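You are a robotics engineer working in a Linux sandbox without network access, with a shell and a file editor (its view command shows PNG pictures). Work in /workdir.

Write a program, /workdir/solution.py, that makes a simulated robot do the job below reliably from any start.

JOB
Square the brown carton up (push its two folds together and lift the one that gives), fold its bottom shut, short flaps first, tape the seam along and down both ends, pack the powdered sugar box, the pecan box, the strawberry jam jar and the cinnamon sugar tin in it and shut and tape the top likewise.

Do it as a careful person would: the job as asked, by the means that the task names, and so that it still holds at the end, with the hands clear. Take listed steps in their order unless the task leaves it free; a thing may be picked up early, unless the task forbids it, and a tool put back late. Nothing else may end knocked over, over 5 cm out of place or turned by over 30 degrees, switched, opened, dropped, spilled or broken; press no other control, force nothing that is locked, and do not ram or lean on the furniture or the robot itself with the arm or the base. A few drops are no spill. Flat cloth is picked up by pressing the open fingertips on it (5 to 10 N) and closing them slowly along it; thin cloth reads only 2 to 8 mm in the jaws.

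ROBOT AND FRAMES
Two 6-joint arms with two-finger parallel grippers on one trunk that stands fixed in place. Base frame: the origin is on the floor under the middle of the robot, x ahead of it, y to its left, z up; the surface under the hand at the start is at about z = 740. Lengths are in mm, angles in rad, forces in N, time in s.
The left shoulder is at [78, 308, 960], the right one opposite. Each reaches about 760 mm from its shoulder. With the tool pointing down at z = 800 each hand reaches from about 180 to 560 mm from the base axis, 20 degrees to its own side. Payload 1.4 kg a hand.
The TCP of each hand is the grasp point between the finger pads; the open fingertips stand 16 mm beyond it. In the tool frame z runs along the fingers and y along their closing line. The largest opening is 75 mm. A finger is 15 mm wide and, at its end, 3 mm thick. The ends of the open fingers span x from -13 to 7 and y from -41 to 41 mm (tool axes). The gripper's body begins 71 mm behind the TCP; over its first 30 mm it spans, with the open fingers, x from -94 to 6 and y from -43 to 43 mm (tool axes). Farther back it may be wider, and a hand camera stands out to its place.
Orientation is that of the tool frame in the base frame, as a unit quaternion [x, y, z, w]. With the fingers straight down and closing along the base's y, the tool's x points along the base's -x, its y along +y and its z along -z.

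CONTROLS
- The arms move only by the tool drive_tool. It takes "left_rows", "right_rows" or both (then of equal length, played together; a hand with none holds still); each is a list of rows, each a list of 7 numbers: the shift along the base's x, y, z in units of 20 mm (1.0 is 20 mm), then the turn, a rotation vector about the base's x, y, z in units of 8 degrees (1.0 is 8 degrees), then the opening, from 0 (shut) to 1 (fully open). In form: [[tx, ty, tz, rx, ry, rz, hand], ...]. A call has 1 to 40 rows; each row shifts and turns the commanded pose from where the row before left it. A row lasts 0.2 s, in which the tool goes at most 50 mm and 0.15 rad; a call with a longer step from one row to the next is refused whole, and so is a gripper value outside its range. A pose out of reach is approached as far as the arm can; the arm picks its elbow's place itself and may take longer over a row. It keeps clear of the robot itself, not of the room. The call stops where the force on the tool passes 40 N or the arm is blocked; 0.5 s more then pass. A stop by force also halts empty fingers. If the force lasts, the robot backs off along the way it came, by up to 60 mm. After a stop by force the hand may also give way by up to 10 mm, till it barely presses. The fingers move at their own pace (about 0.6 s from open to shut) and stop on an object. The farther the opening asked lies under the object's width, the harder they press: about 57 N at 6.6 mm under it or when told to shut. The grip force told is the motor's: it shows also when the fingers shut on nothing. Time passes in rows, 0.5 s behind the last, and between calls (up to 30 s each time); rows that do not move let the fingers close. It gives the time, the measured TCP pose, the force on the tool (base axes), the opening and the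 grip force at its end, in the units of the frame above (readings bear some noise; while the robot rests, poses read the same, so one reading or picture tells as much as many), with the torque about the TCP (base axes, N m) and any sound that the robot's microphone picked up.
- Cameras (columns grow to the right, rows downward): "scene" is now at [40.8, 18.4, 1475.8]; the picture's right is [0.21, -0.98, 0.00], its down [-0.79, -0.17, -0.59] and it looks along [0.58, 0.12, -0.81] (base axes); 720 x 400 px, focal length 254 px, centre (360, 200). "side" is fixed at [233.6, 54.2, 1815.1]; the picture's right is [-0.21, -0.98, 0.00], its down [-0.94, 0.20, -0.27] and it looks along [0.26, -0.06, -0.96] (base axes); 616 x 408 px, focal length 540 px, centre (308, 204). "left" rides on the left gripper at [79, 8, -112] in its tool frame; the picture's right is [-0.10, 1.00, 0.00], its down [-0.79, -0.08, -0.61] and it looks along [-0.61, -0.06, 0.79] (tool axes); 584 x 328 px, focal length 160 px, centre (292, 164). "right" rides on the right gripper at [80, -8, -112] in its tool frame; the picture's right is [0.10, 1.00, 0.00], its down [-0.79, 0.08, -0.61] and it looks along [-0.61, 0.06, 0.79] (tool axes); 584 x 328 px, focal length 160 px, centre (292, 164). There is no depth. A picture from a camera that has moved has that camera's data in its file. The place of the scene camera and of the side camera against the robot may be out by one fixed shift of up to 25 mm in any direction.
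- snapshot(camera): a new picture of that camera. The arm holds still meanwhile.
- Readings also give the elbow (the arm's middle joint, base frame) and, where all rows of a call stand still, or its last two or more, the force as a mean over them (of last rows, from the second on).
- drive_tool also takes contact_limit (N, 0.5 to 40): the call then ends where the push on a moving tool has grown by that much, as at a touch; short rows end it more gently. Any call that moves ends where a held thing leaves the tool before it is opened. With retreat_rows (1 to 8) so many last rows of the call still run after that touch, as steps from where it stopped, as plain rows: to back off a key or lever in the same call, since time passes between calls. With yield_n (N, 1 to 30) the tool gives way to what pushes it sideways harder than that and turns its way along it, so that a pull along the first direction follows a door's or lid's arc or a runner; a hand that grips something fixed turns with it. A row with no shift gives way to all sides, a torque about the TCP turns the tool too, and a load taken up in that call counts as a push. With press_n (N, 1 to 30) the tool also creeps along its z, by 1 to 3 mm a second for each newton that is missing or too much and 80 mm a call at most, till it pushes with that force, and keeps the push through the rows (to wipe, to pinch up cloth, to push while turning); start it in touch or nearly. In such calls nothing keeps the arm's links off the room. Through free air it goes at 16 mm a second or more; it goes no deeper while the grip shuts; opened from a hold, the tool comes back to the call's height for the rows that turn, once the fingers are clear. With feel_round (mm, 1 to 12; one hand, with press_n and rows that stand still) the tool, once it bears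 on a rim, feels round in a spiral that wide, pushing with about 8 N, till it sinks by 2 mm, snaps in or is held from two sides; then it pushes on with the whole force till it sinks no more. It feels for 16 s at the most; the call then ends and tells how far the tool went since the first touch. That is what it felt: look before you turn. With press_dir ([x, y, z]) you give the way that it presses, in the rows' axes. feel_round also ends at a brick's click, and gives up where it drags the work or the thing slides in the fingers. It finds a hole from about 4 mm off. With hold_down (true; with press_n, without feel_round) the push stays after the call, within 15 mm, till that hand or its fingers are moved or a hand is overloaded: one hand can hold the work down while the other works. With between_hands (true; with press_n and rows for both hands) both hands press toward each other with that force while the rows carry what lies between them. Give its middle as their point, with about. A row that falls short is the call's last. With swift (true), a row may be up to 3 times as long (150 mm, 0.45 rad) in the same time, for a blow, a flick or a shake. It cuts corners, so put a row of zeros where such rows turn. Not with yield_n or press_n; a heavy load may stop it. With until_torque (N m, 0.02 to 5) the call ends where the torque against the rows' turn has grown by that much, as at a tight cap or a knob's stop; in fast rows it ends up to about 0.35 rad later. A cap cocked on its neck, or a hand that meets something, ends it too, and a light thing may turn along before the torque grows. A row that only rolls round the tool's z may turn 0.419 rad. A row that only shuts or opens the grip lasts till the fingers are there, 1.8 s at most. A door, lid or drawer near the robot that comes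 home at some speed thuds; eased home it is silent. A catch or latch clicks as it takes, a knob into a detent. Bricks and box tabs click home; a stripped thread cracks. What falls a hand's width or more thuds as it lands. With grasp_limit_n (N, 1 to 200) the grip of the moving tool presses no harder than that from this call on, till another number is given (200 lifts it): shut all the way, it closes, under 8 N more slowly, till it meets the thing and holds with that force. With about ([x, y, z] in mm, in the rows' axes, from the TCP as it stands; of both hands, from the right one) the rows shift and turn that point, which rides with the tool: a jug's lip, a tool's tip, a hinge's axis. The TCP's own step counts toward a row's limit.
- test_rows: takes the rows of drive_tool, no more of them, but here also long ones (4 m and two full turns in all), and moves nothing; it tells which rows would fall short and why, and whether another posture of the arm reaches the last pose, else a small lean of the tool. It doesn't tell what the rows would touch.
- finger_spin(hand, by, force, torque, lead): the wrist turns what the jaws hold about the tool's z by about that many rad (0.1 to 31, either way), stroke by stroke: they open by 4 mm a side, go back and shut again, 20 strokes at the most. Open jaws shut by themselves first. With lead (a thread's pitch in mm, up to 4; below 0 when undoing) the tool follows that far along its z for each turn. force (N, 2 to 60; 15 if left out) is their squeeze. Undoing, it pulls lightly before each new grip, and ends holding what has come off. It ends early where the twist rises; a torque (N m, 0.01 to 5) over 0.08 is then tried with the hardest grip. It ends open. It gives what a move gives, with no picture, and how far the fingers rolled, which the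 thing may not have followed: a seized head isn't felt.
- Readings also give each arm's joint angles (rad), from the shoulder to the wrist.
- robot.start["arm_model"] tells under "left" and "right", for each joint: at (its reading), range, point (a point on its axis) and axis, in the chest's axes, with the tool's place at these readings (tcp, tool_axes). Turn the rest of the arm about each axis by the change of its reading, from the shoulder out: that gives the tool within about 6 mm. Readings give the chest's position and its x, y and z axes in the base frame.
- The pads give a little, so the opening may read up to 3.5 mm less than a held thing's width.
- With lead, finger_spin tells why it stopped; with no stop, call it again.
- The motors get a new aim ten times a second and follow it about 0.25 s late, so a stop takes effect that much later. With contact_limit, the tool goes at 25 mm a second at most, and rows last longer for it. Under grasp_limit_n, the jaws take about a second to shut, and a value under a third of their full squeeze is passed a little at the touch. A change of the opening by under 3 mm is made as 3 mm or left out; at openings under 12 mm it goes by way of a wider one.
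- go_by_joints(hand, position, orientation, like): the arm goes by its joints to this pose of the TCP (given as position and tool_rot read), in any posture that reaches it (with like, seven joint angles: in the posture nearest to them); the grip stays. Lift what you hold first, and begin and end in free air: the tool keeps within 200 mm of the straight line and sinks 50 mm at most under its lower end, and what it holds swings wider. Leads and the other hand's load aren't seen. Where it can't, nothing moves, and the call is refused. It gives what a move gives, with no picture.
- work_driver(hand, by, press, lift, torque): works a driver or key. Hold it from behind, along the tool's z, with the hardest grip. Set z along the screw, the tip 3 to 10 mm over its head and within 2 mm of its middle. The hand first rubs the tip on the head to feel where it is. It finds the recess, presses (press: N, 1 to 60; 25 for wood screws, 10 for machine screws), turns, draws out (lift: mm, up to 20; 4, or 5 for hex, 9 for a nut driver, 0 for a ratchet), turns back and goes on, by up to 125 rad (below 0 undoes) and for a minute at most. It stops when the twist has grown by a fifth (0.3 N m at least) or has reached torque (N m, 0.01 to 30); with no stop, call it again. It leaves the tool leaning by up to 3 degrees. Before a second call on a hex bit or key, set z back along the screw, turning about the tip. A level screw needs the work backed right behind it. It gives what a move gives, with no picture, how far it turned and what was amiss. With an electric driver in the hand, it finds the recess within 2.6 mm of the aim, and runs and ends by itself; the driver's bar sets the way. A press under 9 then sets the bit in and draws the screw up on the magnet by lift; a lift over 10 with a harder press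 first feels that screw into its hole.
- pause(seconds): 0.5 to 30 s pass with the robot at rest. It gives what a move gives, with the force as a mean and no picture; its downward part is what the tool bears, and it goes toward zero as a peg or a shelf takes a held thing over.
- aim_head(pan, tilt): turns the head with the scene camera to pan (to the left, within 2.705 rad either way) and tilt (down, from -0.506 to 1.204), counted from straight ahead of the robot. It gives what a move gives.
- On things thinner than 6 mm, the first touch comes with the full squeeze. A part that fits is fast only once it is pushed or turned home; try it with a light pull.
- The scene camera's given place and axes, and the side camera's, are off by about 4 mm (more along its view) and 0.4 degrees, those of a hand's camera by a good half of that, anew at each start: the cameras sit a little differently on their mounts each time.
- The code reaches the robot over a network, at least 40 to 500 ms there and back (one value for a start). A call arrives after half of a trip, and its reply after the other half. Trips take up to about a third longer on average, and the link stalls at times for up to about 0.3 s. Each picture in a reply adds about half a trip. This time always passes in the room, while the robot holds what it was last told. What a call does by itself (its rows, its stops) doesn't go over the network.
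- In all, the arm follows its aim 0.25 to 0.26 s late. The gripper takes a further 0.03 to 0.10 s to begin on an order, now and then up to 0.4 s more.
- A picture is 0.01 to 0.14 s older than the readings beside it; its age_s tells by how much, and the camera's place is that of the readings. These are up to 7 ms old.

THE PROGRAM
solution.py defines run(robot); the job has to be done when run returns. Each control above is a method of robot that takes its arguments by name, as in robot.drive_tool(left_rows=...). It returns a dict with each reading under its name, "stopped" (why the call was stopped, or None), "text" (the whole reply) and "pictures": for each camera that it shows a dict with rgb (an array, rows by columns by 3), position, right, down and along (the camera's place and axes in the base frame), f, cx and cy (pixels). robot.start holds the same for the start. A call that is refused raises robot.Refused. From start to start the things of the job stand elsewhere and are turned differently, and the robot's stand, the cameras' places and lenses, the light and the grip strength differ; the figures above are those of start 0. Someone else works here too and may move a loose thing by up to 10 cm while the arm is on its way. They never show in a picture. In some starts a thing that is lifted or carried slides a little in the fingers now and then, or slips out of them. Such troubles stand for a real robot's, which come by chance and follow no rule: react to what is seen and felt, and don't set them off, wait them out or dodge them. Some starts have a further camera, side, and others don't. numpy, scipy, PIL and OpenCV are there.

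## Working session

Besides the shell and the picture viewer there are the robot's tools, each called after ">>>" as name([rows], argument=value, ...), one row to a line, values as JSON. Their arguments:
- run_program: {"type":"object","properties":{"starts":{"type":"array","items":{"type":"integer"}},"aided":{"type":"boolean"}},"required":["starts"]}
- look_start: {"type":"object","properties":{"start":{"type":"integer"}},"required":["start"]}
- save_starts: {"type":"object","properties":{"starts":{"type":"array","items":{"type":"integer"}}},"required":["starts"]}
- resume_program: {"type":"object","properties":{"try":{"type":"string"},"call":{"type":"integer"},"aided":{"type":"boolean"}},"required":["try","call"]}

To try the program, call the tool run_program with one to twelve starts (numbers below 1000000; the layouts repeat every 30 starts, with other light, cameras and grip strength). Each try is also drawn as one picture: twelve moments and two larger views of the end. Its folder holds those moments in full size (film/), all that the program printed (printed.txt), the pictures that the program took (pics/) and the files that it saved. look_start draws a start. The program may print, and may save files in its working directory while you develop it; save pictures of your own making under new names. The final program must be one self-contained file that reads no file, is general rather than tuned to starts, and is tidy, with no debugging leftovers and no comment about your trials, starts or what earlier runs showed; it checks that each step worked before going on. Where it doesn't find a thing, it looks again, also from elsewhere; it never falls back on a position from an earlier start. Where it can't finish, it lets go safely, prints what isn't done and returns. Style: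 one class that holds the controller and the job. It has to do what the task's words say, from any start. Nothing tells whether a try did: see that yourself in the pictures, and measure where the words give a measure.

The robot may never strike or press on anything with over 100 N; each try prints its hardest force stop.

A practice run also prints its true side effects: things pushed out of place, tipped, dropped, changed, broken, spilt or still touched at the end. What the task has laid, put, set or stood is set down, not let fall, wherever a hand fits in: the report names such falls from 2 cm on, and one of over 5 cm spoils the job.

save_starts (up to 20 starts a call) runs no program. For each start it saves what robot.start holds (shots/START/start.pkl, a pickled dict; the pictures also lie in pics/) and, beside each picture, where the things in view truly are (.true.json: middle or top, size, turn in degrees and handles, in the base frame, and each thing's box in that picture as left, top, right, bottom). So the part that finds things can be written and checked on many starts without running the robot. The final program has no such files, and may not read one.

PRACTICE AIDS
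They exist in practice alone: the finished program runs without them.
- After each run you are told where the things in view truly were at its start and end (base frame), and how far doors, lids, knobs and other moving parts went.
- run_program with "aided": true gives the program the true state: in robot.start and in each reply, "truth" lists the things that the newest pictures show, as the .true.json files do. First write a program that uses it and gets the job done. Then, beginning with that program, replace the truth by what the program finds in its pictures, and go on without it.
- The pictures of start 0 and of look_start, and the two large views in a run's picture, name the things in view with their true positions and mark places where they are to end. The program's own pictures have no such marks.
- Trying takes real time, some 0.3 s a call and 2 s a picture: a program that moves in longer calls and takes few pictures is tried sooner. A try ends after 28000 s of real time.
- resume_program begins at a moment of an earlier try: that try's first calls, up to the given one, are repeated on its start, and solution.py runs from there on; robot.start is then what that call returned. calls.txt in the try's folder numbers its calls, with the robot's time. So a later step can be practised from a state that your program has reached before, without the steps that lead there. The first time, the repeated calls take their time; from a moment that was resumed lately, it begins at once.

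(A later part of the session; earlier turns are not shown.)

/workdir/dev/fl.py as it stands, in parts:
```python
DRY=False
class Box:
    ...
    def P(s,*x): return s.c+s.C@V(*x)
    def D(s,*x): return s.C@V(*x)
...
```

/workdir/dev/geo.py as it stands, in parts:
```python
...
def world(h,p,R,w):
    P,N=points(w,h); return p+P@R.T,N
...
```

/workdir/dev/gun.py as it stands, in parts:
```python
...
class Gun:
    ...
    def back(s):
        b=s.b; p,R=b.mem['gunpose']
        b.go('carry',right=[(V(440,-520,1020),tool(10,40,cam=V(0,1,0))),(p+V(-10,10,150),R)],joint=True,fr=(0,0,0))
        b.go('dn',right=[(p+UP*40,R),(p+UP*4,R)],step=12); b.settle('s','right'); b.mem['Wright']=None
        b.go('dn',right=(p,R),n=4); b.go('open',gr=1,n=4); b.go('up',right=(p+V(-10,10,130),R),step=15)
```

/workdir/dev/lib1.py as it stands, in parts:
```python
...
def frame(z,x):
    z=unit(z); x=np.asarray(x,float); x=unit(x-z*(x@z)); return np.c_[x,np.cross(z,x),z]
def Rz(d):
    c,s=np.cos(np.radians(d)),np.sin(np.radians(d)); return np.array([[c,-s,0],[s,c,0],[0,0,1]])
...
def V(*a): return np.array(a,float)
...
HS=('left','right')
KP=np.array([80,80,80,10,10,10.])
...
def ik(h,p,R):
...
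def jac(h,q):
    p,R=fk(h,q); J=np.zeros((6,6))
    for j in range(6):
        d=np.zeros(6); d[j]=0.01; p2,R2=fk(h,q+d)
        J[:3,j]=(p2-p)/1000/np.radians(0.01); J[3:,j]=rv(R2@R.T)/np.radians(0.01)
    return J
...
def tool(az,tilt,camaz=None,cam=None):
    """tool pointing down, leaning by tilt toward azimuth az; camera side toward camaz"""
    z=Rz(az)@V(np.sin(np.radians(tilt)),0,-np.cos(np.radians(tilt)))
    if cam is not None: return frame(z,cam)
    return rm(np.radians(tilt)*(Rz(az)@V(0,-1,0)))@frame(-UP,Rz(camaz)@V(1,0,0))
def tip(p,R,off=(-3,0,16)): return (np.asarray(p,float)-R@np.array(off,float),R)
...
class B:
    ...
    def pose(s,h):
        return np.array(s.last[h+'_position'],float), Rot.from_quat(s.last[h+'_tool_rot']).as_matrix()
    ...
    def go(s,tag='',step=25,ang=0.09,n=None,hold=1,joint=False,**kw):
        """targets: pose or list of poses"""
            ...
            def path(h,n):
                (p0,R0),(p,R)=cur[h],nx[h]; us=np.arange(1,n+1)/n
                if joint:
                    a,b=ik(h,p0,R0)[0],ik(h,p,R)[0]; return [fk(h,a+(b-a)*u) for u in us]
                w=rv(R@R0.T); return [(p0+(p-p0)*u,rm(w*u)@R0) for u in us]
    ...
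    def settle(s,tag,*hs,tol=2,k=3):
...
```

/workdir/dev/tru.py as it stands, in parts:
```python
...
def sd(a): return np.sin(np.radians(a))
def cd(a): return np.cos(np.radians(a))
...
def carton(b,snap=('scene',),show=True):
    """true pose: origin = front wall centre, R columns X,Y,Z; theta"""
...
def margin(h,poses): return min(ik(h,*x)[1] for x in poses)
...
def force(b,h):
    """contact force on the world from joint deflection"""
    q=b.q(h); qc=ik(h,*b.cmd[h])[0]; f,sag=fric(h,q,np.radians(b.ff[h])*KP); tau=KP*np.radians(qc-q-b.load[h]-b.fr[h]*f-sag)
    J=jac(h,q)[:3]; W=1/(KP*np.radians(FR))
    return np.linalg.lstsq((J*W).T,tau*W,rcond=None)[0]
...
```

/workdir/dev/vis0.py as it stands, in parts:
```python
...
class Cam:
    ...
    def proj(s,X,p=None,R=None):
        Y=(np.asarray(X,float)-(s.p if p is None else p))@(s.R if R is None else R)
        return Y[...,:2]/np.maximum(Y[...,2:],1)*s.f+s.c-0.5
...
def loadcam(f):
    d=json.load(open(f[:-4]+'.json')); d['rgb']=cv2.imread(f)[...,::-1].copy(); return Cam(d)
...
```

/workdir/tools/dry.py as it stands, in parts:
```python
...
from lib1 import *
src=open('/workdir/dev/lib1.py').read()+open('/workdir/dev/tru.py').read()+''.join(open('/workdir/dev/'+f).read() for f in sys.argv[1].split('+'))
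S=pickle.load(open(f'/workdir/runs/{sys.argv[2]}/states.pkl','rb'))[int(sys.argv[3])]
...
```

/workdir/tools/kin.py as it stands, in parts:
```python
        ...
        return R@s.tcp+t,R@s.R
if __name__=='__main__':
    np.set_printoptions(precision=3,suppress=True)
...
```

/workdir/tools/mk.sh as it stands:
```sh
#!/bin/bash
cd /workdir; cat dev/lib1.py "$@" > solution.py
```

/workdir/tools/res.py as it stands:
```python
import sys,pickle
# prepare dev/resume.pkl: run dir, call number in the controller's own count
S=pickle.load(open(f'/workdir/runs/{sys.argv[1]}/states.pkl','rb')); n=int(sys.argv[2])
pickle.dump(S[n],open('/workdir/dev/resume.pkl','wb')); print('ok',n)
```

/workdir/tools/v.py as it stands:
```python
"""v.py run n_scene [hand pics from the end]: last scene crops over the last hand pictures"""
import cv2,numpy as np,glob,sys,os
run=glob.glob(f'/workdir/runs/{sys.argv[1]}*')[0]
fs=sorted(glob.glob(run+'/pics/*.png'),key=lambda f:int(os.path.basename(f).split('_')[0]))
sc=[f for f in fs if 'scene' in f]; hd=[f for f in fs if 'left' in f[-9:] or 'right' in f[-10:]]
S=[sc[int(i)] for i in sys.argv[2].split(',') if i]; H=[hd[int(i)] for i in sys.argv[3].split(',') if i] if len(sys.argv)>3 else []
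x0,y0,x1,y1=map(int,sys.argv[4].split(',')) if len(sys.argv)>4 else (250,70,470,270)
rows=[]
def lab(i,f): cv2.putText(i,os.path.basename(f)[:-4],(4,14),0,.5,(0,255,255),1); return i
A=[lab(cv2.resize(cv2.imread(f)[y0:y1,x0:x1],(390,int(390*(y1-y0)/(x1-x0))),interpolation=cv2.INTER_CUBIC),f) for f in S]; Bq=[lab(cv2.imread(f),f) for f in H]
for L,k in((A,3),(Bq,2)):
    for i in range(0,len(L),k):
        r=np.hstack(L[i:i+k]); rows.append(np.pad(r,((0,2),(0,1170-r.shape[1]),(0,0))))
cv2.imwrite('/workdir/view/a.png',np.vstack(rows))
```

>>> resume_program(try="runs/062_start0", call=280, aided=true)

```text
start 0: the program ran to its end; ended at 518 s after 36 calls; force stops 0; side effects: gc gun is still touched; picture: runs/065_start0/film.png
truly, at the start (base frame, mm): brown carton middle [454.0, -240.0, 742.0], turned -102.0 degrees; powdered sugar box middle [575.0, 171.0, 762.0], turned -152.0 degrees; brown carton inside top [405.0, -230.0, 813.0], turned -102.0 degrees; pecan box middle [491.0, 125.0, 760.0], turned -152.0 degrees; strawberry jam jar middle [622.0, 85.0, 766.0], turned -152.0 degrees; cinnamon sugar tin middle [538.0, 39.0, 764.0], turned -152.0 degrees; brown carton front bottom flap middle [364.0, -221.0, 742.0], turned to 0.0 degrees (shut 90.0, open 0.0); brown carton left bottom flap middle [374.0, -193.0, 748.0], turned to 0.0 degrees (shut 90.0, open 0.0); brown carton back bottom flap middle [335.0, -358.0, 751.0], turned to 0.0 degrees (shut 90.0, open 0.0); brown carton left wall middle [460.0, -211.0, 748.0], turned to 2.0 degrees (shut 90.0, open 0.0); brown carton back wall middle [424.0, -377.0, 751.0], turned to 178.0 degrees (shut 90.0, open 0.0); brown carton left top flap middle [545.0, -229.0, 748.0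], turned to 0.0 degrees (shut 90.0, open 0.0); brown carton front top flap middle [543.0, -260.0, 742.0], turned to 0.0 degrees (shut 90.0, open 0.0); yellow napkin middle [486.0, 499.0, 764.0], its own corners [[453.0, 529.0, 741.0], [474.0, 381.0, 745.0], [515.0, 525.0, 799.0], [494.0, 623.0, 729.0]], 22% lying open; brown carton back top flap middle [514.0, -396.0, 751.0], turned to 0.0 degrees (shut 90.0, open 0.0); red tape gun middle [509.0, -581.0, 769.0], turned 13.0 degrees
truly, at the end (base frame, mm): brown carton middle [376.0, -258.0, 866.0], turned -64.0 degrees; powdered sugar box middle [575.0, 171.0, 762.0], turned -152.0 degrees; brown carton inside top [440.0, -226.0, 916.0], turned -64.0 degrees; pecan box middle [491.0, 125.0, 760.0], turned -152.0 degrees; strawberry jam jar middle [622.0, 85.0, 766.0], turned -152.0 degrees; cinnamon sugar tin middle [538.0, 39.0, 764.0], turned -152.0 degrees; red tape gun middle [531.0, -406.0, 1103.0], turned 118.0 degrees; brown carton left wall middle [396.0, -136.0, 866.0], turned to 88.8 degrees (shut 90.0, open 0.0); brown carton left bottom flap middle [411.0, -168.0, 918.0], turned to 90.0 degrees (shut 90.0, open 0.0); brown carton left top flap middle [396.0, -136.0, 779.0], turned to -0.0 degrees (shut 90.0, open 0.0); brown carton back bottom flap middle [474.0, -212.0, 922.0], turned to 90.3 degrees (shut 90.0, open 0.0); brown carton back wall middle [506.0, -197.0, 866.0], turned to 91.2 degrees (shut 90.0, open 0.0); brown carton front bottom flap middle [408.0, -242.0, 922.0], turned to 90.2 degrees (shut 90.0, open 0.0); toppings tray middle [556.0, 106.0, 746.0], turned -152.0 degrees; brown carton right bottom flap middle [471.0, -286.0, 918.0], turned to 90.0 degrees (shut 90.0, open 0.0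); brown carton front top flap middle [377.0, -257.0, 775.0], turned to 2.0 degrees (shut 90.0, open 0.0)
truly, parts that move: brown carton front bottom flap turns from 90 (shut) to 0 (open) degrees: 0 at the start, 0 to 90.3 on the way, 90.2 at the end; brown carton left bottom flap turns from 90 (shut) to 0 (open) degrees: 0 at the start, 0 to 90 on the way, 90 at the end; brown carton back bottom flap turns from 90 (shut) to 0 (open) degrees: 0 at the start, 0 to 90.3 on the way, 90.3 at the end; brown carton left wall turns from 90 (shut) to 0 (open) degrees: 2 at the start, 2 to 88.8 on the way, 88.8 at the end; brown carton back wall turns from 90 (shut) to 0 (open) degrees: 178 at the start, 91.2 to 178 on the way, 91.2 at the end; brown carton left top flap turns from 90 (shut) to 0 (open) degrees: 0 at the start, 0 to 0 on the way, -0 at the end; brown carton front top flap turns from 90 (shut) to 0 (open) degrees: 0 at the start, 0 to 3.2 on the way, 2 at the end; brown carton back top flap turns from 90 (shut) to 0 (open) degrees: 0 at the start, 0 to 0 on the way, 0 at the end
   ~#281 th 89 c [ 441.  -227.5  866.3] Xaz -64 up [  -0. -100.   -0.] bB=90 fB=90 lB=90 rB=90 fT=3 res0 
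    up roller [11.9  5.4 48. ] F [0.3 0.2 4. ] ft [ 1.6 -0.7 -9.6] 
   >> heard: snap
    dn roller [-91.6  10.2  20.7] F [ 0.5 -2.4  3.9] ft [0.2 4.8 0.4] 
    0.5 roller [-91.7   6.7  15.8] F [ 0.7 -2.   3.8] ft [ 1.   4.7 -1.9] 
    up roller [-92.1   8.4  48.5] F [ 0.6 -2.3  4.2] ft [  1.2  -3.6 -10.2] 
    dn roller [-72.5   8.9  20.4] F [ 0.7 -2.3  4.2] ft [0.7 6.  0.5] 
    1.5 roller [-73.    2.9  13. ] F [ 0.7 -1.3  3.3] ft [0.9 3.4 1. ] 
    up roller [-71.3  10.1  51.1] F [ 0.6 -3.1  4.2] ft [ 0.6 -4.3 -9.5] 
    dn roller [-50.4   9.9  22.3] F [ 0.6 -1.4  3.9] ft [2.4 4.3 0.9] 
    2.5 roller [-51.8   2.1  12.1] F [ 0.6 -0.3  2.3] ft [ 0.8 -0.6  2.3] 
   >> heard: rip
    up roller [-50.2   7.7  45.2] F [ 0.3 -3.2  4.5] ft [  0.5  -5.1 -10.8] 
   >> heard: snap
    dn roller [-29.6   9.7  22.3] F [ 0.4 -1.5  4. ] ft [0.9 3.6 0.3] 
   >> heard: rip
    3.5 roller [-32.2   1.4  11.1] F [ 0.5 -2.   1.8] ft [-0.5 -2.6  2.5] 
    up roller [-28.9   8.9  47.7] F [ 0.2 -3.4  4.5] ft [  1.   -5.2 -10.7] 
   >> heard: snap
    dn roller [-10.    8.4  22.7] F [ 0.4 -0.5  4.1] ft [ 2.2  3.3 -0.1] 
   >> heard: rip
    4.5 roller [-13.6   0.7  10.2] F [ 0.4 -0.4  0.6] ft [ 1.  -2.6  3.4] 
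    up roller [-9.4  9.1 48.4] F [ 0.2 -2.8  4.3] ft [-0.9 -3.9 -9.9] 
   >> heard: snap
```

```bash
cd /workdir; python3 tools/v.py 065 1,2,3,4,5,6 "" 290,90,430,230
```

```text
(no output)
```

View /workdir/view/a.png

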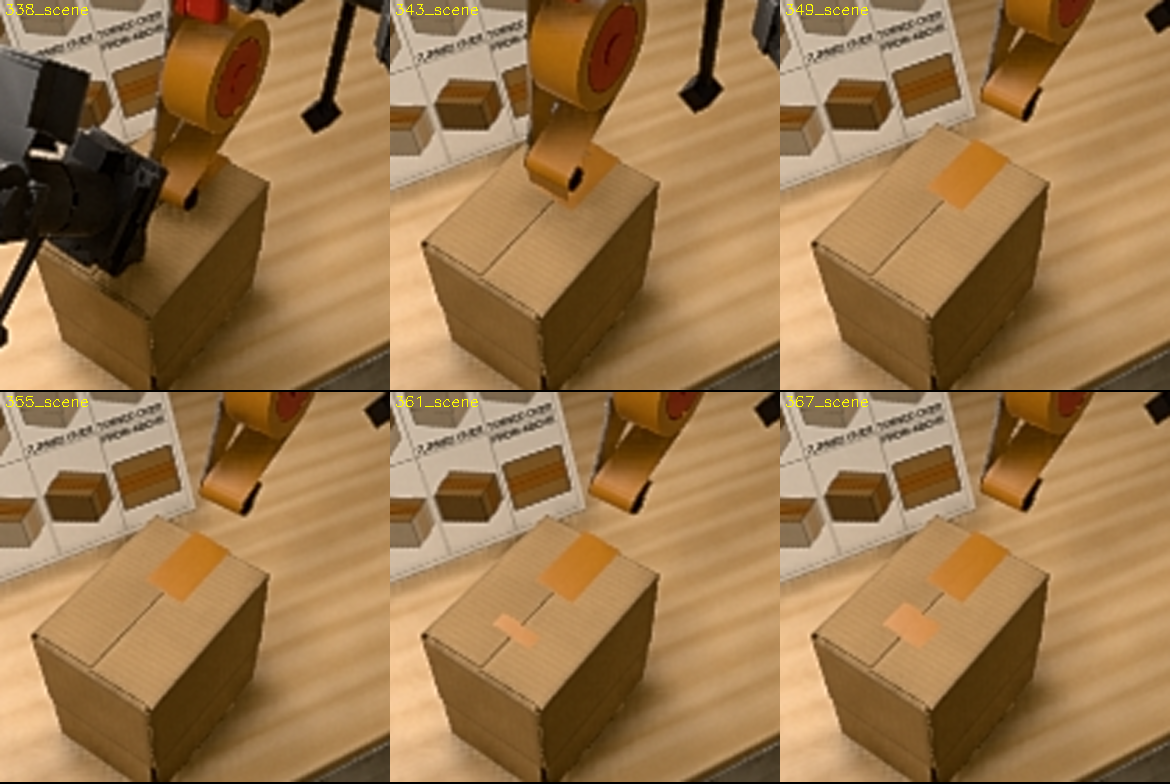

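```bash
cd /workdir
cat dev/vis0.py | head -40; python3 - <<'E'
import json,glob,numpy as np
f=sorted(glob.glob('/workdir/shots/0/pics/*.true.json')); print(f)
print(json.load(open(f[0]))[:3] if isinstance(json.load(open(f[0])),list) else str(json.load(open(f[0])))[:900])
E
```

```text
import cv2
from scipy.ndimage import map_coordinates
from scipy.optimize import least_squares
class Cam:
    def __init__(s,d):
        s.p=np.array(d['position'],float); R=np.c_[d['right'],d['down'],d['along']]; u,_,vt=np.linalg.svd(R); s.R=u@vt
        s.f=d['f']; s.c=V(d['cx'],d['cy']); s.rgb=d['rgb']
    def proj(s,X,p=None,R=None):
        Y=(np.asarray(X,float)-(s.p if p is None else p))@(s.R if R is None else R)
        return Y[...,:2]/np.maximum(Y[...,2:],1)*s.f+s.c-0.5
    def ray(s,uv):
        uv=(np.asarray(uv,float)+0.5-s.c)/s.f; return np.concatenate([uv,np.ones_like(uv[...,:1])],-1)@s.R.T
    def onz(s,uv,z):
        d=s.ray(uv); return s.p+d*((z-s.p[2])/d[...,2:])
def loadcam(f):
    d=json.load(open(f[:-4]+'.json')); d['rgb']=cv2.imread(f)[...,::-1].copy(); return Cam(d)
def flat_segs():
    S=[]
    def line(*p): S.extend(zip(p,p[1:]))
    for g in (1,-1):
        line((-100,g*127.2,3.8),(40,g*127.2,3.8))
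        line((40,g*127.2,12.5),(240,g*127.2,12.5),(240,g*55.6,12.5),(40,g*55.6,12.5),(40,g*127.2,12.5))
        line((-100,g*51.8,7.6),(40,g*51.8,12.5))
        line((-100,g*127.2,3.8),(-100,0,3.8)); line((240,g*55.6,12.5),(240,0,12.5))
    return np.array(S,float)
def draw(cam,segs,sc=2,col=(0,255,0),im=None):
    if im is None: im=cv2.resize(cam.rgb[...,::-1],None,fx=sc,fy=sc,interpolation=cv2.INTER_CUBIC)
    for a,b in segs:
        X=a+(b-a)*np.linspace(0,1,12)[:,None]; X=X[((X-cam.p)@cam.R)[:,2]>15]
        if len(X)>1: cv2.polylines(im,[np.int32(((cam.proj(X)+0.5)*sc-0.5)*8)],False,col,1,cv2.LINE_AA,3)
    return im
['/workdir/shots/0/pics/000_left.true.json', '/workdir/shots/0/pics/000_right.true.json', '/workdir/shots/0/pics/000_scene.true.json', '/workdir/shots/0/pics/000_side.true.json']
{'time_s': 0.0, 'things': [{'name': 'brown carton', 'centre': [454.0, -240.0, 742.0], 'size': [200.0, 111.0, 4.0], 'yaw': -102.0, 'tilt': 0, 'foot_top_z': [740.0, 743.0], 'box': [104, 166, 128, 194]}, {'name': 'powdered sugar box', 'centre': [575.0, 171.0, 762.0], 'size': [50.0, 80.0, 36.0], 'yaw': -152.0, 'tilt': 0, 'foot_top_z': [744.0, 780.0]}, {'name': 'brown carton inside', 'top': [405.0, -230.0, 813.0], 'size': [188.0, 128.0], 'yaw': -102.0}, {'name': 'pecan box', 'centre': [491.0, 125.0, 760.0], 'size': [48.0, 76.0, 32.0], 'yaw': -152.0, 'tilt': 0, 'foot_top_z': [744.0, 776.0], 'box': [181, 170, 218, 199]}, {'name': 'strawberry jam jar', 'centre': [622.0, 85.0, 766.0], 'size': [50.0, 50.0, 44.0], 'yaw': -152.0, 'tilt': 0, 'foot_top_z': [744.0, 788.0]}, {'name': 'cinnamon sugar tin', 'centre': [538.0, 39.0, 764.0], 'size': [55.0, 55.0, 40.0], 'yaw': -152.0, 'tilt': 0, 'foot_top_z':
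```

```bash
cd /workdir; cat > dev/lay.py <<'E'
exec(open('/workdir/dev/lib1.py').read()+open('/workdir/dev/vis0.py').read())
import glob
def things(s):
    T={}
    for f in glob.glob(f'/workdir/shots/{s}/pics/*.true.json'):
        for t in json.load(open(f))['things']: T[t['name']]=t
    return T
if __name__=='__main__':
  tiles=[]
  for s in range(30):
    cam=loadcam(glob.glob(f'shots/{s}/pics/*scene.png')[0]); T=things(s)
    xs=np.arange(800,150,-3.3); ys=np.arange(350,-500,-3.3); G=np.stack(np.meshgrid(xs,ys,indexing='ij'),-1); uv=cam.proj(np.dstack([G,np.full(G.shape[:2],740.)])).astype('f4')
    im=cv2.remap(cam.rgb[...,::-1].copy(),uv[...,0],uv[...,1],1)
    px=lambda p:(int((350-p[1])/3.3),int((800-p[0])/3.3))
    C=Rz(-55); cv2.polylines(im,[np.array([px(V(440,-225,0)+C@V(a*104,b*74,0)) for a,b in((1,1),(1,-1),(-1,-1),(-1,1))])],True,(0,255,0),1)
    cv2.circle(im,px((340,-40)),10,(0,0,255),1); cv2.putText(im,str(s),(3,15),0,.5,(0,255,255),1); tiles.append(im)
    t=T.get('toppings tray'); print(s,t and (t['centre'][:2],t['size'][:2],t['yaw']),[T[k]['yaw'] for k in T if 'box' in k],[k for k in T if not any(w in k for w in('carton','box','jar','tin','tray','gun'))])
  cv2.imwrite('view/a.png',np.vstack([np.hstack(tiles[i:i+6]) for i in range(0,30,6)]))
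E
python3 dev/lay.py
```

```text
0 None [-152.0, -152.0] ['yellow napkin']
1 ([587.0, 246.0], [200.0, 200.0], 153.0) [153.0, 153.0] []
2 ([472.0, 54.0], [200.0, 200.0], 45.0) [45.0, 45.0] ['yellow napkin']
3 ([508.0, 228.0], [200.0, 200.0], -99.0) [-99.0, -99.0] ['yellow napkin']
4 ([483.0, 49.0], [200.0, 200.0], -3.0) [-3.0, -3.0] ['yellow napkin']
5 ([490.0, 173.0], [200.0, 200.0], 120.0) [120.0, 120.0] ['yellow napkin']
6 None [-18.0, -18.0] ['yellow napkin']
7 ([473.0, 180.0], [200.0, 200.0], 151.0) [151.0, 151.0] ['yellow napkin']
8 None [-108.0, -108.0] ['yellow napkin']
9 ([459.0, 15.0], [200.0, 200.0], -67.0) [-67.0, -67.0] ['yellow napkin']
10 ([386.0, 181.0], [200.0, 200.0], -118.0) [-118.0, -118.0] []
11 None [97.0, 97.0] ['yellow napkin']
12 None [90.0, 90.0] ['yellow napkin']
13 ([372.0, 220.0], [200.0, 200.0], -179.0) [-179.0, -179.0] []
14 ([351.0, 203.0], [200.0, 200.0], -95.0) [-95.0, -95.0] []
15 None [85.0, 85.0] ['yellow napkin']
16 ([460.0, 262.0], [200.0, 200.0], -34.0) [-34.0, -34.0] ['yellow napkin']
17 None [-116.0, -116.0] ['yellow napkin']
18 ([445.0, 43.0], [200.0, 200.0], 169.0) [169.0, 169.0] ['yellow napkin']
19 ([455.0, 187.0], [200.0, 200.0], -145.0) [-145.0, -145.0] ['yellow napkin']
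20 ([399.0, 14.0], [200.0, 200.0], 176.0) [176.0, 176.0] ['yellow napkin']
21 ([371.0, 172.0], [200.0, 200.0], -124.0) [-124.0, -124.0] []
22 None [-167.0, -167.0] ['yellow napkin']
23 ([435.0, -11.0], [200.0, 200.0], 90.0) [90.0, 90.0] []
24 ([420.0, 10.0], [200.0, 200.0], -30.0) [-30.0, -30.0] ['yellow napkin']
25 None [11.0, 11.0] ['yellow napkin']
26 None [117.0, 117.0] ['yellow napkin']
27 None [-114.0, -114.0] ['yellow napkin']
28 None [100.0, 100.0] ['yellow napkin']
29 ([498.0, 260.0], [200.0, 200.0], -47.0) [-47.0, -47.0] ['yellow napkin']
```

View /workdir/view/a.png

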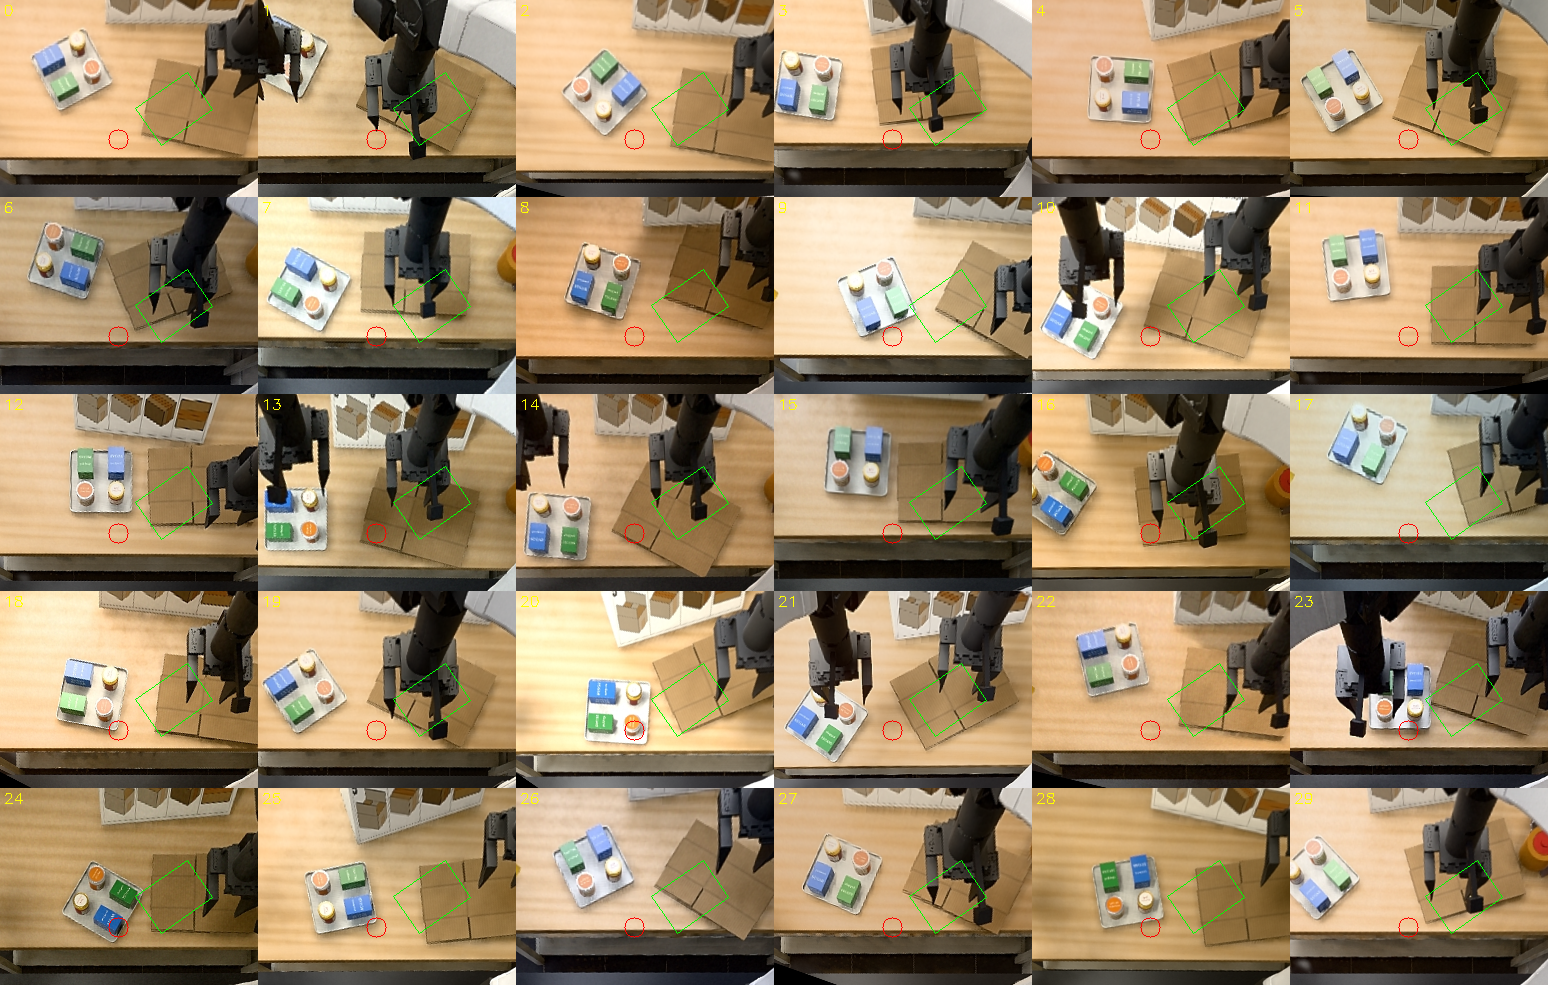

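```bash
cd /workdir; cat > dev/an8.py <<'E'
exec(open('/workdir/dev/lay.py').read().split("if __name__")[0])
for s in range(30):
    T=things(s); I={k.split()[-1][0]+k[:2]:V(*T[k]['centre'][:2]) for k in T if any(w in k for w in(' box','jar','tin'))}
    cam=loadcam(glob.glob(f'shots/{s}/pics/*scene.png')[0])
    xs=np.arange(420,150,-2.); ys=np.arange(150,-100,-5.); G=np.stack(np.meshgrid(xs,ys,indexing='ij'),-1); uv=cam.proj(np.dstack([G,np.full(G.shape[:2],740.)])).astype('f4')
    im=cv2.remap(cam.rgb.copy(),uv[...,0],uv[...,1],1).astype(float).sum(2); d=np.median(im[:-3]-im[3:],axis=1); edge=xs[d.argmax()+1]
    c=np.mean(list(I.values()),0); yaw=T['pecan box']['yaw']
    dr=sorted((round(np.linalg.norm(p-V(60,-300))),k) for k,p in I.items()); dl=max(round(np.linalg.norm(p-V(60,300))) for p in I.values())
    best=None
    for x in range(240,600,10):
      for y in range(-160,100,10):
        p=V(x,y); u=np.abs((p-c)@Rz(yaw)[:2,:2])-100; k=np.abs((p-V(440,-225))@Rz(-55)[:2,:2])-V(104,74)
        m=min(np.linalg.norm(np.maximum(u,0))-40,x-edge-40,np.linalg.norm(np.maximum(k,0))-75,(460-np.linalg.norm(p-V(60,-300))))
        if best is None or m>best[0]: best=(round(m),x,y)
    g=T.get('red tape gun')
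    print(s,len(I),'edge',edge,'near',dr[0],'far L',dl,'table relay',best,'gun',g and (g['centre'][:2],g['yaw']))
E
python3 dev/an8.py
```

```text
0 4 edge 282.0 near (586, 'tci') far L 602 table relay (38, 360, -10) gun ([509.0, -581.0], 13.0)
1 4 edge 288.0 near (697, 'tci') far L 592 table relay (36, 370, -10) gun None
2 4 edge 240.0 near (494, 'jst') far L 539 table relay (34, 320, -40) gun None
3 4 edge 330.0 near (627, 'bpe') far L 506 table relay (20, 390, -10) gun None
4 4 edge 286.0 near (480, 'bpo') far L 557 table relay (5, 340, -70) gun None
5 4 edge 282.0 near (578, 'jst') far L 516 table relay (38, 360, -10) gun None
6 4 edge 324.0 near (606, 'bpo') far L 601 table relay (21, 390, -10) gun None
7 4 edge 338.0 near (575, 'tci') far L 489 table relay (13, 400, -10) gun None
8 4 edge 276.0 near (516, 'bpe') far L 572 table relay (23, 340, -40) gun None
9 4 edge 282.0 near (451, 'bpe') far L 558 table relay (8, 330, -70) gun None
10 4 edge 234.0 near (531, 'bpe') far L 406 table relay (55, 330, -10) gun None
11 4 edge 274.0 near (594, 'jst') far L 594 table relay (43, 360, -10) gun ([495.0, -545.0], 5.0)
12 4 edge 276.0 near (477, 'jst') far L 598 table relay (24, 340, -40) gun ([469.0, -568.0], -9.0)
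13 4 edge 234.0 near (538, 'tci') far L 383 table relay (56, 330, -10) gun None
14 4 edge 234.0 near (518, 'bpe') far L 368 table relay (56, 330, -10) gun None
15 4 edge 336.0 near (547, 'jst') far L 606 table relay (14, 390, -20) gun None
16 4 edge 232.0 near (643, 'bpo') far L 469 table relay (58, 330, -10) gun None
17 4 edge 332.0 near (621, 'bpe') far L 652 table relay (18, 390, -20) gun None
18 4 edge 284.0 near (446, 'tci') far L 527 table relay (1, 330, -80) gun None
19 4 edge 282.0 near (568, 'tci') far L 480 table relay (38, 360, -10) gun None
20 4 edge 274.0 near (393, 'tci') far L 512 table relay (-11, 310, -110) gun None
21 4 edge 224.0 near (519, 'tci') far L 397 table relay (50, 320, -30) gun None
22 4 edge 276.0 near (569, 'tci') far L 616 table relay (43, 360, -10) gun None
23 4 edge 286.0 near (405, 'jst') far L 555 table relay (-16, 310, -110) gun None
24 4 edge 278.0 near (415, 'bpo') far L 519 table relay (-2, 320, -90) gun None
25 4 edge 236.0 near (455, 'bpo') far L 496 table relay (18, 300, -80) gun ([420.0, -601.0], 19.0)
26 4 edge 334.0 near (551, 'jst') far L 574 table relay (16, 390, -20) gun ([529.0, -567.0], 6.0)
27 4 edge 332.0 near (547, 'bpe') far L 528 table relay (18, 390, -20) gun None
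28 4 edge 236.0 near (432, 'jst') far L 531 table relay (14, 290, -90) gun ([470.0, -617.0], 7.0)
29 4 edge 328.0 near (657, 'bpe') far L 509 table relay (21, 390, -10) gun None
```

```bash
cd /workdir; for r in 034 035 036 037; do echo == $r; sed -n '/^def run/,$p' runs/${r}_start0/solution.py | cut -c1-160 | tail -4; cut -c1-150 runs/${r}_start0/printed.txt | head -16; done
```

```text
== 034
    b=B(robot); b.quiet=True
    O,C,th,c=carton(b)
    flip(b,c,Rz(azof(C[:,0])),V(440,-240,867),Rz(-70)@Rx(-90))
    carton(b)
   ~#76 th 89 c [ 451.4 -232.8  813.6] Xaz -101 up [ -0.   0. 100.]  res1 
   grip left [[44.0, 70.0, 1.0, 16.0, 824.0], [44.0, 60.0, 1.0, 23.0, 821.0], [44.0, 50.0, 1.0, 30.0, 817.0]]
   pivot right [[70.0, 60.0, 120.0, 14.0, 806.0, 15.0], [70.0, 60.0, 90.0, 14.0, 803.0, 15.0], [80.0, 50.0, 0.0, 8.0, 802.0, 20.0]]
   ~#84 th 69 c [ 448.  -229.7  811.5] Xaz -96 up [  2.  -0. 100.]  res1 
   ~#86 th 65 c [ 449.3 -230.6  815. ] Xaz -95 up [  7.   0. 100.]  res1 
   ~#89 th 74 c [ 415.9 -198.   811.1] Xaz -75 up [ -0.  -0. 100.]  res1 
   ~#92 th 74 c [ 415.9 -198.   811.1] Xaz -75 up [ -0.  -0. 100.]  res1 
   ~#95 th 56 c [ 395.1 -180.8  802. ] Xaz -72 up [  0.  -0. 100.] bT=2 res1 
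   ~#97 th 56 c [ 395.5 -181.1  801.8] Xaz -72 up [ -0.  -0. 100.] bT=2 res1 
   ~#99 th 38 c [ 373.9 -136.6  786.7] Xaz -69 up [  0.  -0. 100.] bT=2 res0 
   !! unreachable away right [ 488.7 -406.9  913.7] [-30.3  62.9  39.4  94.9  58.4 -50. ] -6.913961937008054
   ~#101 th 59 c [ 363.5 -114.4  803.6] Xaz -68 up [ -0.   0. 100.] bT=2 res1 
== 035
    b=B(robot); b.quiet=True
    O,C,th,c=carton(b)
    flip(b,c,Rz(azof(C[:,0])),V(440,-240,867),Rz(-70)@Rx(-90))
    carton(b)
   ~#76 th 89 c [ 451.4 -232.8  813.6] Xaz -101 up [ -0.   0. 100.]  res1 
   grip left [[30.0, 10.0, 1.0, 11.0, 791.0], [25.0, 10.0, 1.0, 12.0, 790.0], [30.0, 20.0, 1.0, 21.0, 789.0], [20.0, 10.0, 1.0, 13.0, 787.0], [30.0, 3
   pivot right [[70.0, 60.0, 120.0, 14.0, 806.0, 15.0], [70.0, 60.0, 90.0, 14.0, 803.0, 15.0], [80.0, 50.0, 0.0, 8.0, 802.0, 20.0], [70.0, 60.0, 150.0
   ~#84 th 88 c [ 452.1 -227.1  813.6] Xaz -101 up [ -0.  -0. 100.]  res1 
   ~#86 th 88 c [ 449.6 -225.9  813.6] Xaz -101 up [ -0.  -0. 100.]  res1 
   ~#89 th 96 c [ 433.9 -229.9  866.9] Xaz -96 up [ -3. -47.  88.]  res1 
   ~#92 th 89 c [ 404.4 -255.5  813.6] Xaz -90 up [ -0.  -0. 100.]  res1 
   ~#95 th 90 c [ 404.7 -254.   813.8] Xaz -90 up [ -0.  -1. 100.]  res1 
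   ~#97 th 91 c [ 404.5 -252.6  813.6] Xaz -90 up [ -0.  -0. 100.]  res1 
   ~#99 th 73 c [ 413.5 -275.5  814.9] Xaz -89 up [ -0.  -8. 100.]  res0 
   !! unreachable away right [ 488.7 -406.9  913.7] [-30.3  62.9  39.4  94.9  58.4 -50. ] -6.913961937008054
   ~#101 th 70 c [ 419.9 -286.1  809.5] Xaz -83 up [  0.   0. 100.]  res0 
== 036
    b=B(robot); b.quiet=True
    O,C,th,c=carton(b)
    flip(b,c,Rz(azof(C[:,0])),V(440,-240,867),Rz(-70)@Rx(-90))
    carton(b)
   ~#76 th 89 c [ 451.4 -232.8  813.6] Xaz -101 up [ -0.   0. 100.]  res1 
      e [array([ 2.4, -3.1, 11.6]), array([-4.3, -0.1, -9. ])] F [array([ 0.7, -0.6, -0.5]), array([ 0.6,  0.7, -0.1])]
   ~#83 th 89 c [ 451.5 -231.5  813.6] Xaz -101 up [ -0.  -0. 100.]  res1 
      e [array([-1.7, -7.1, 12.2]), array([-3.4,  4. , -7.9])] F [array([-1.6, -2.6,  0.2]), array([1. , 4.1, 0.4])]
   ~#85 th 87 c [ 451.6 -228.9  813.6] Xaz -101 up [ -0.  -0. 100.]  res1 
      e [array([-2.9, -9. , 13. ]), array([-3.6,  5.3, -7.6])] F [array([-3. , -6.6,  0.5]), array([1.9, 8.6, 0.5])]
   ~#87 th 87 c [ 451.4 -229.   813.6] Xaz -101 up [ -0.  -0. 100.]  res1 
      e [array([-3.9, -7.9,  5.9]), array([-3.5,  5.6, -7.1])] F [array([-3.2, -6.4,  0.3]), array([1.9, 8.2, 0.6])]
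   ~#89 th 87 c [ 449.7 -227.7  814. ] Xaz -102 up [  0.  -0. 100.]  res1 
      e [array([-6.4, -7.9,  4.8]), array([-1.5,  4.4, -6.7])] F [array([ 0.3, -9.8, -0.7]), array([ 1.1,  8.8, -0.4])]
   ~#91 th 87 c [ 445.5 -230.   846.7] Xaz -96 up [  4. -26.  97.]  res1 
      e [array([-5.3, -6.5,  4.3]), array([-3.1,  5.6, -6.7])] F [array([-0.6, -7.8,  0.4]), array([ 0.3,  8.5, -0.5])]
   ~#93 th 87 c [ 438.9 -230.1  873.9] Xaz -92 up [  9. -49.  87.]  res1 
      e [array([-12. , -29.2,  36.6]), array([-10.5,  27.6,   2.5])] F [array([-2.7,  2.3,  1. ]), array([0.3, 1.5, 0.2])]
   ~#95 th 50 c [ 443.1 -234.6  927. ] Xaz -88 up [68. 10. 73.]  res1 
      e [array([-10.6, -29.9,  34.8]), array([-12.1,  28.6,   8.6])] F [array([-0.9,  2.1,  1.2]), array([ 0.3,  1.7, -0.8])]
== 037
    b=B(robot); b.quiet=True
    O,C,th,c=carton(b)
    b.go('park',right=(V(330,-480,950),DOWN),joint=True)
    stand(b,c,Rz(azof(C[:,0])),V(440,-240,867),Rz(-90)@Rx(-90))
   ~#76 th 89 c [ 451.4 -232.8  813.6] Xaz -101 up [ -0.   0. 100.]  res1 
   margins [4, 5, 31, 52, 62, 42, 4, -48, -45]
   !! unreachable over left [318.1 -91.5 915.6] [-56.8  39.  146.4 -95.4 -14.3  90. ] -7.375206047375315
   !! unreachable pre left [ 331.1 -129.4  885.6] [-58.5  48.7 135.1 -93.9 -12.7  90. ] -5.859566622043673
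   w 0.0
   ~#83 th 79 c [ 455.2 -247.9  812.5] Xaz -106 up [ -0.   0. 100.]  res1 
   ~#85 th 79 c [ 466.6 -276.5  822.9] Xaz -100 up [  0. -10. 100.]  res1 
   ~#89 th 78 c [ 464.5 -281.2  812.2] Xaz -99 up [ -0.   0. 100.]  res1 
   !! unreachable t left [ 483.3 -202.2 1031. ] [-43.6  64.   13.8  46.5 -34.4  38. ] -11.285649168295379
   !! unreachable t left [ 512. -205. 1000.] [-40.3  67.9  13.8  50.2 -41.4  30.5] -52.152148996321955
   ~#93 th 78 c [ 464.5 -281.2  812.2] Xaz -99 up [ -0.   0. 100.]  res1 
   !! unreachable t left [ 512. -205.  980.] [-40.3  69.8  13.8  48.2 -41.4  30.5] -44.92308148026149
   ~#95 th 78 c [ 464.5 -281.2  812.2] Xaz -99 up [ -0.   0. 100.]  res1 
   !! unreachable open left [ 487.  -183.8  967.9] [-40.3  68.9  15.5  47.3 -41.4  30.5] -8.252029032118847
   ~#97 th 78 c [ 464.5 -281.2  812.2] Xaz -99 up [ -0.   0. 100.]  res1 
   !! unreachable out left [ 512. -155. 1040.] [-36.4  62.6  13.8  57.8 -44.2  34.2] -43.66524078480546
```

```bash
cd /workdir; cat > dev/an9.py <<'E'
import sys; sys.path.insert(0,'/workdir/dev')
import geo
exec(open('dev/lib1.py').read()+open('dev/tru.py').read()+open('dev/fl.py').read())
for c,az in (((440,-225),-55),((456,-261),-64)):
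  C=Rz(az); cc=V(*c,0)
  for h,s in (('left',-1),('right',1)):
    out=[]
    for da in (range(-30,31,15) if h=='left' else range(90,181,10)):
      for tilt in (35,45,55,65,75):
        for roll in range(0,360,30):
          R=tool(az+da,tilt,camaz=az+da+180+roll); P=[tip(cc+C@V(s*104,y,z),R) for y,z in((-35,824),(-20,900),(40,840))]
          m=margin(h,P)
          if m<10: continue
          Q,N=geo.world(h,*P[0],0); Q=(Q-cc)@C; cl=(s*Q[N!='tip',0]-104).min(); zm=Q[:,2].min()
          q=ik(h,*P[1])[0]; J=jac(h,q)[:3]; Cm=C.T@(J/KP)@J.T@C*1000
          if cl>8 and zm>795: out.append((round(np.linalg.eigvalsh(Cm[1:,1:]).max(),1),round(Cm[0,0],1),da,tilt,roll,round(m),round(cl),round(zm)))
    out.sort(key=lambda x:x[0]+x[1]); print(c,h,len(out)); print(*[tuple(map(float,o)) for o in out[:6]],sep='\n')
E
python3 dev/an9.py
```

```text
(440, -225) left 18
(9.7, 2.2, 0.0, 65.0, 270.0, 27.0, 16.0, 802.0)
(8.1, 4.0, 0.0, 45.0, 270.0, 27.0, 9.0, 820.0)
(9.0, 3.1, 0.0, 55.0, 270.0, 27.0, 12.0, 820.0)
(9.8, 2.3, 0.0, 65.0, 90.0, 29.0, 16.0, 802.0)
(9.4, 2.7, 0.0, 65.0, 300.0, 42.0, 9.0, 806.0)
(9.3, 2.8, 30.0, 65.0, 60.0, 38.0, 9.0, 806.0)
(440, -225) right 0

(456, -261) left 18
(9.8, 2.0, 0.0, 65.0, 90.0, 35.0, 16.0, 802.0)
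(8.3, 3.7, 0.0, 45.0, 90.0, 38.0, 9.0, 820.0)
(9.2, 2.8, 0.0, 55.0, 90.0, 37.0, 12.0, 820.0)
(9.6, 2.4, 0.0, 65.0, 60.0, 49.0, 9.0, 806.0)
(9.5, 2.7, -30.0, 65.0, 300.0, 27.0, 9.0, 806.0)
(10.8, 2.0, 15.0, 65.0, 90.0, 26.0, 13.0, 802.0)
(456, -261) right 0
```

```bash
cd /workdir; cat > dev/an9.py <<'E'
import sys; sys.path.insert(0,'/workdir/dev')
import geo
exec(open('dev/lib1.py').read()+open('dev/tru.py').read()+open('dev/fl.py').read())
for c,az in (((440,-225),-55),((456,-261),-64)):
  C=Rz(az); cc=V(*c,0); h='right'; s=1
  for w in (0,75):
    out=[]
    for al in (15,20,25,30,35,40):
      for be in range(0,91,15):
        for roll in range(0,360,30):
          z=C@V(-sd(al),cd(al)*sd(be),-cd(al)*cd(be)); R=frame(z,C@V(0,-cd(be),-sd(be)))@Rz(roll)
          off=min([V(-3,g*(w/2+3),16) for g in(1,-1)],key=lambda o:(R@o)@C[:,0])
          P=[tip(cc+C@V(s*104,y,z),R,off) for y,z in((-35,824),(-20,900),(40,840))]
          m=margin(h,P)
          if m<5: continue
          Q,N=geo.world(h,*P[0],w); Q=(Q-cc)@C; cl=(s*Q[N!='tip',0]-104).min(); zm=Q[:,2].min()
          q=ik(h,*P[1])[0]; J=jac(h,q); J=J[:3]+np.cross(J[3:].T,R@off/1000).T; Cm=C.T@(J/KP)@J.T@C*1000
          if cl>2 and zm>770: out.append((round(np.linalg.eigvalsh(Cm[1:,1:]).max(),1),round(Cm[0,0],1),al,be,roll,round(m),round(cl),round(zm)))
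    out.sort(key=lambda x:-x[5]-2*x[6]); print(c,w,len(out)); print(*[tuple(map(float,o)) for o in out[:6]],sep='\n')
E
python3 dev/an9.py
```

```text
(440, -225) 0 2
(5.7, 3.5, 35.0, 45.0, 150.0, 10.0, 2.0, 798.0)
(5.6, 4.1, 35.0, 60.0, 30.0, 9.0, 2.0, 791.0)
(440, -225) 75 7
(5.6, 5.1, 25.0, 60.0, 0.0, 25.0, 3.0, 775.0)
(5.7, 4.6, 30.0, 60.0, 0.0, 21.0, 5.0, 770.0)
(5.4, 5.6, 25.0, 45.0, 0.0, 23.0, 3.0, 792.0)
(5.4, 5.1, 30.0, 45.0, 0.0, 11.0, 5.0, 788.0)
(5.9, 3.6, 30.0, 45.0, 180.0, 9.0, 5.0, 775.0)
(5.2, 5.8, 25.0, 30.0, 0.0, 8.0, 3.0, 789.0)
(456, -261) 0 5
(5.6, 3.5, 40.0, 45.0, 180.0, 8.0, 8.0, 776.0)
(5.7, 4.3, 35.0, 60.0, 30.0, 18.0, 2.0, 791.0)
(5.8, 3.6, 35.0, 45.0, 150.0, 16.0, 2.0, 798.0)
(5.4, 4.8, 35.0, 45.0, 30.0, 9.0, 2.0, 814.0)
(5.6, 4.1, 35.0, 30.0, 150.0, 6.0, 2.0, 811.0)
(456, -261) 75 7
(5.5, 5.7, 25.0, 45.0, 0.0, 28.0, 3.0, 792.0)
(5.6, 4.8, 30.0, 60.0, 0.0, 24.0, 5.0, 770.0)
(5.5, 5.3, 25.0, 60.0, 0.0, 25.0, 3.0, 775.0)
(5.4, 5.2, 30.0, 45.0, 0.0, 17.0, 5.0, 788.0)
(6.1, 3.0, 35.0, 60.0, 150.0, 16.0, 4.0, 775.0)
(5.3, 5.8, 25.0, 30.0, 0.0, 11.0, 3.0, 789.0)
```

```bash
cd /workdir; cat > dev/flip.py <<'E'
def flip2(K,F=5,y0=-35):
    b=K.b; P,D=K.P,K.D
    RL=tool(K.az,60,camaz=K.az+270); RR=frame(D(-sd(25),cd(25)*sd(45),-cd(25)*cd(45)),D(0,-1,-1))
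    oR=min([V(-3,g*40.5,16) for g in(1,-1)],key=lambda o:(RR@o)@D(1,0,0)); oL=V(-3,0,16); b.mem['atleft']=oL; b.mem['atright']=oR
    def at(y,z,out=0): return dict(left=tip(P(-104-out,y,z),RL,oL),right=tip(P(104+out,y,z),RR,oR))
    def rep():
        if DRY: return
        print('      ',*[f"{h[0]} {K.C.T@(b.pose(h)[0]+b.pose(h)[1]@b.mem['at'+h]-K.c)} F {K.C.T@force(b,h)}" for h in HS]); carton(b)
    a=at(y0,950,40); b.go('over',**a,gl=0,gr=1,joint=True); b.go('dn',**at(y0,824,22)); b.settle('s','left','right')
    b.go('in',**at(y0,824),step=5); rep()
    b.go('sq',fl=D(F,0,0),fr=D(-F,0,0),n=8); rep()
    for y,z in ((-35,850),(-25,875),(-15,895),(-15,905),(0,890),(20,870),(35,842)):
        b.go('t',**at(y,z),step=6); rep()
    b.go('rel',fl=(0,0,0),fr=(0,0,0),n=4); b.go('rel',**at(35,842,20),step=6); carton(b)
E
cat > dev/e28.py <<'E'
def run(robot):
    b=B(robot); b.quiet=True; K=Box(b)
    flip2(K)
E
python3 tools/dry.py fl.py+flip.py+e28.py 064_start0 320 456 -261.5 -64 918 nolong; tools/mk.sh dev/tru.py dev/fl.py dev/gun.py dev/flip.py dev/e28.py; python3 tools/res.py 064_start0 320
```

```text
over   l: ik 37 box 72 ; r: ik 3 box 47 ; 
dn     l: ik 36 box 36 ; r: ik 11 box 25 ; 
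in     l: ik 36 box 14 finger/lw; r: ik 37 box 3 finger/rw; 
sq     l: ik 36 box 14 finger/lw; r: ik 38 box 3 finger/rw; 
t      l: ik 36 box 14 finger/lw; r: ik 37 box 3 finger/rw; 
t      l: ik 36 box 14 finger/lw; r: ik 33 box 3 finger/rw; 
t      l: ik 37 box 14 finger/lw; r: ik 29 box 3 finger/rw; 
t      l: ik 37 box 14 finger/lw; r: ik 27 box 3 finger/rw; 
t      l: ik 38 box 14 finger/lw; r: ik 28 box 3 finger/rw; 
t      l: ik 39 box 14 finger/lw; r: ik 31 box 3 finger/rw; 
t      l: ik 40 box 14 finger/lw; r: ik 35 box 3 finger/rw; 
rel    l: ik 41 box 14 finger/lw; r: ik 39 box 3 finger/rw; 
rel    l: ik 41 box 19 ; r: ik 33 box 8 finger/rw; 
ok 320
```

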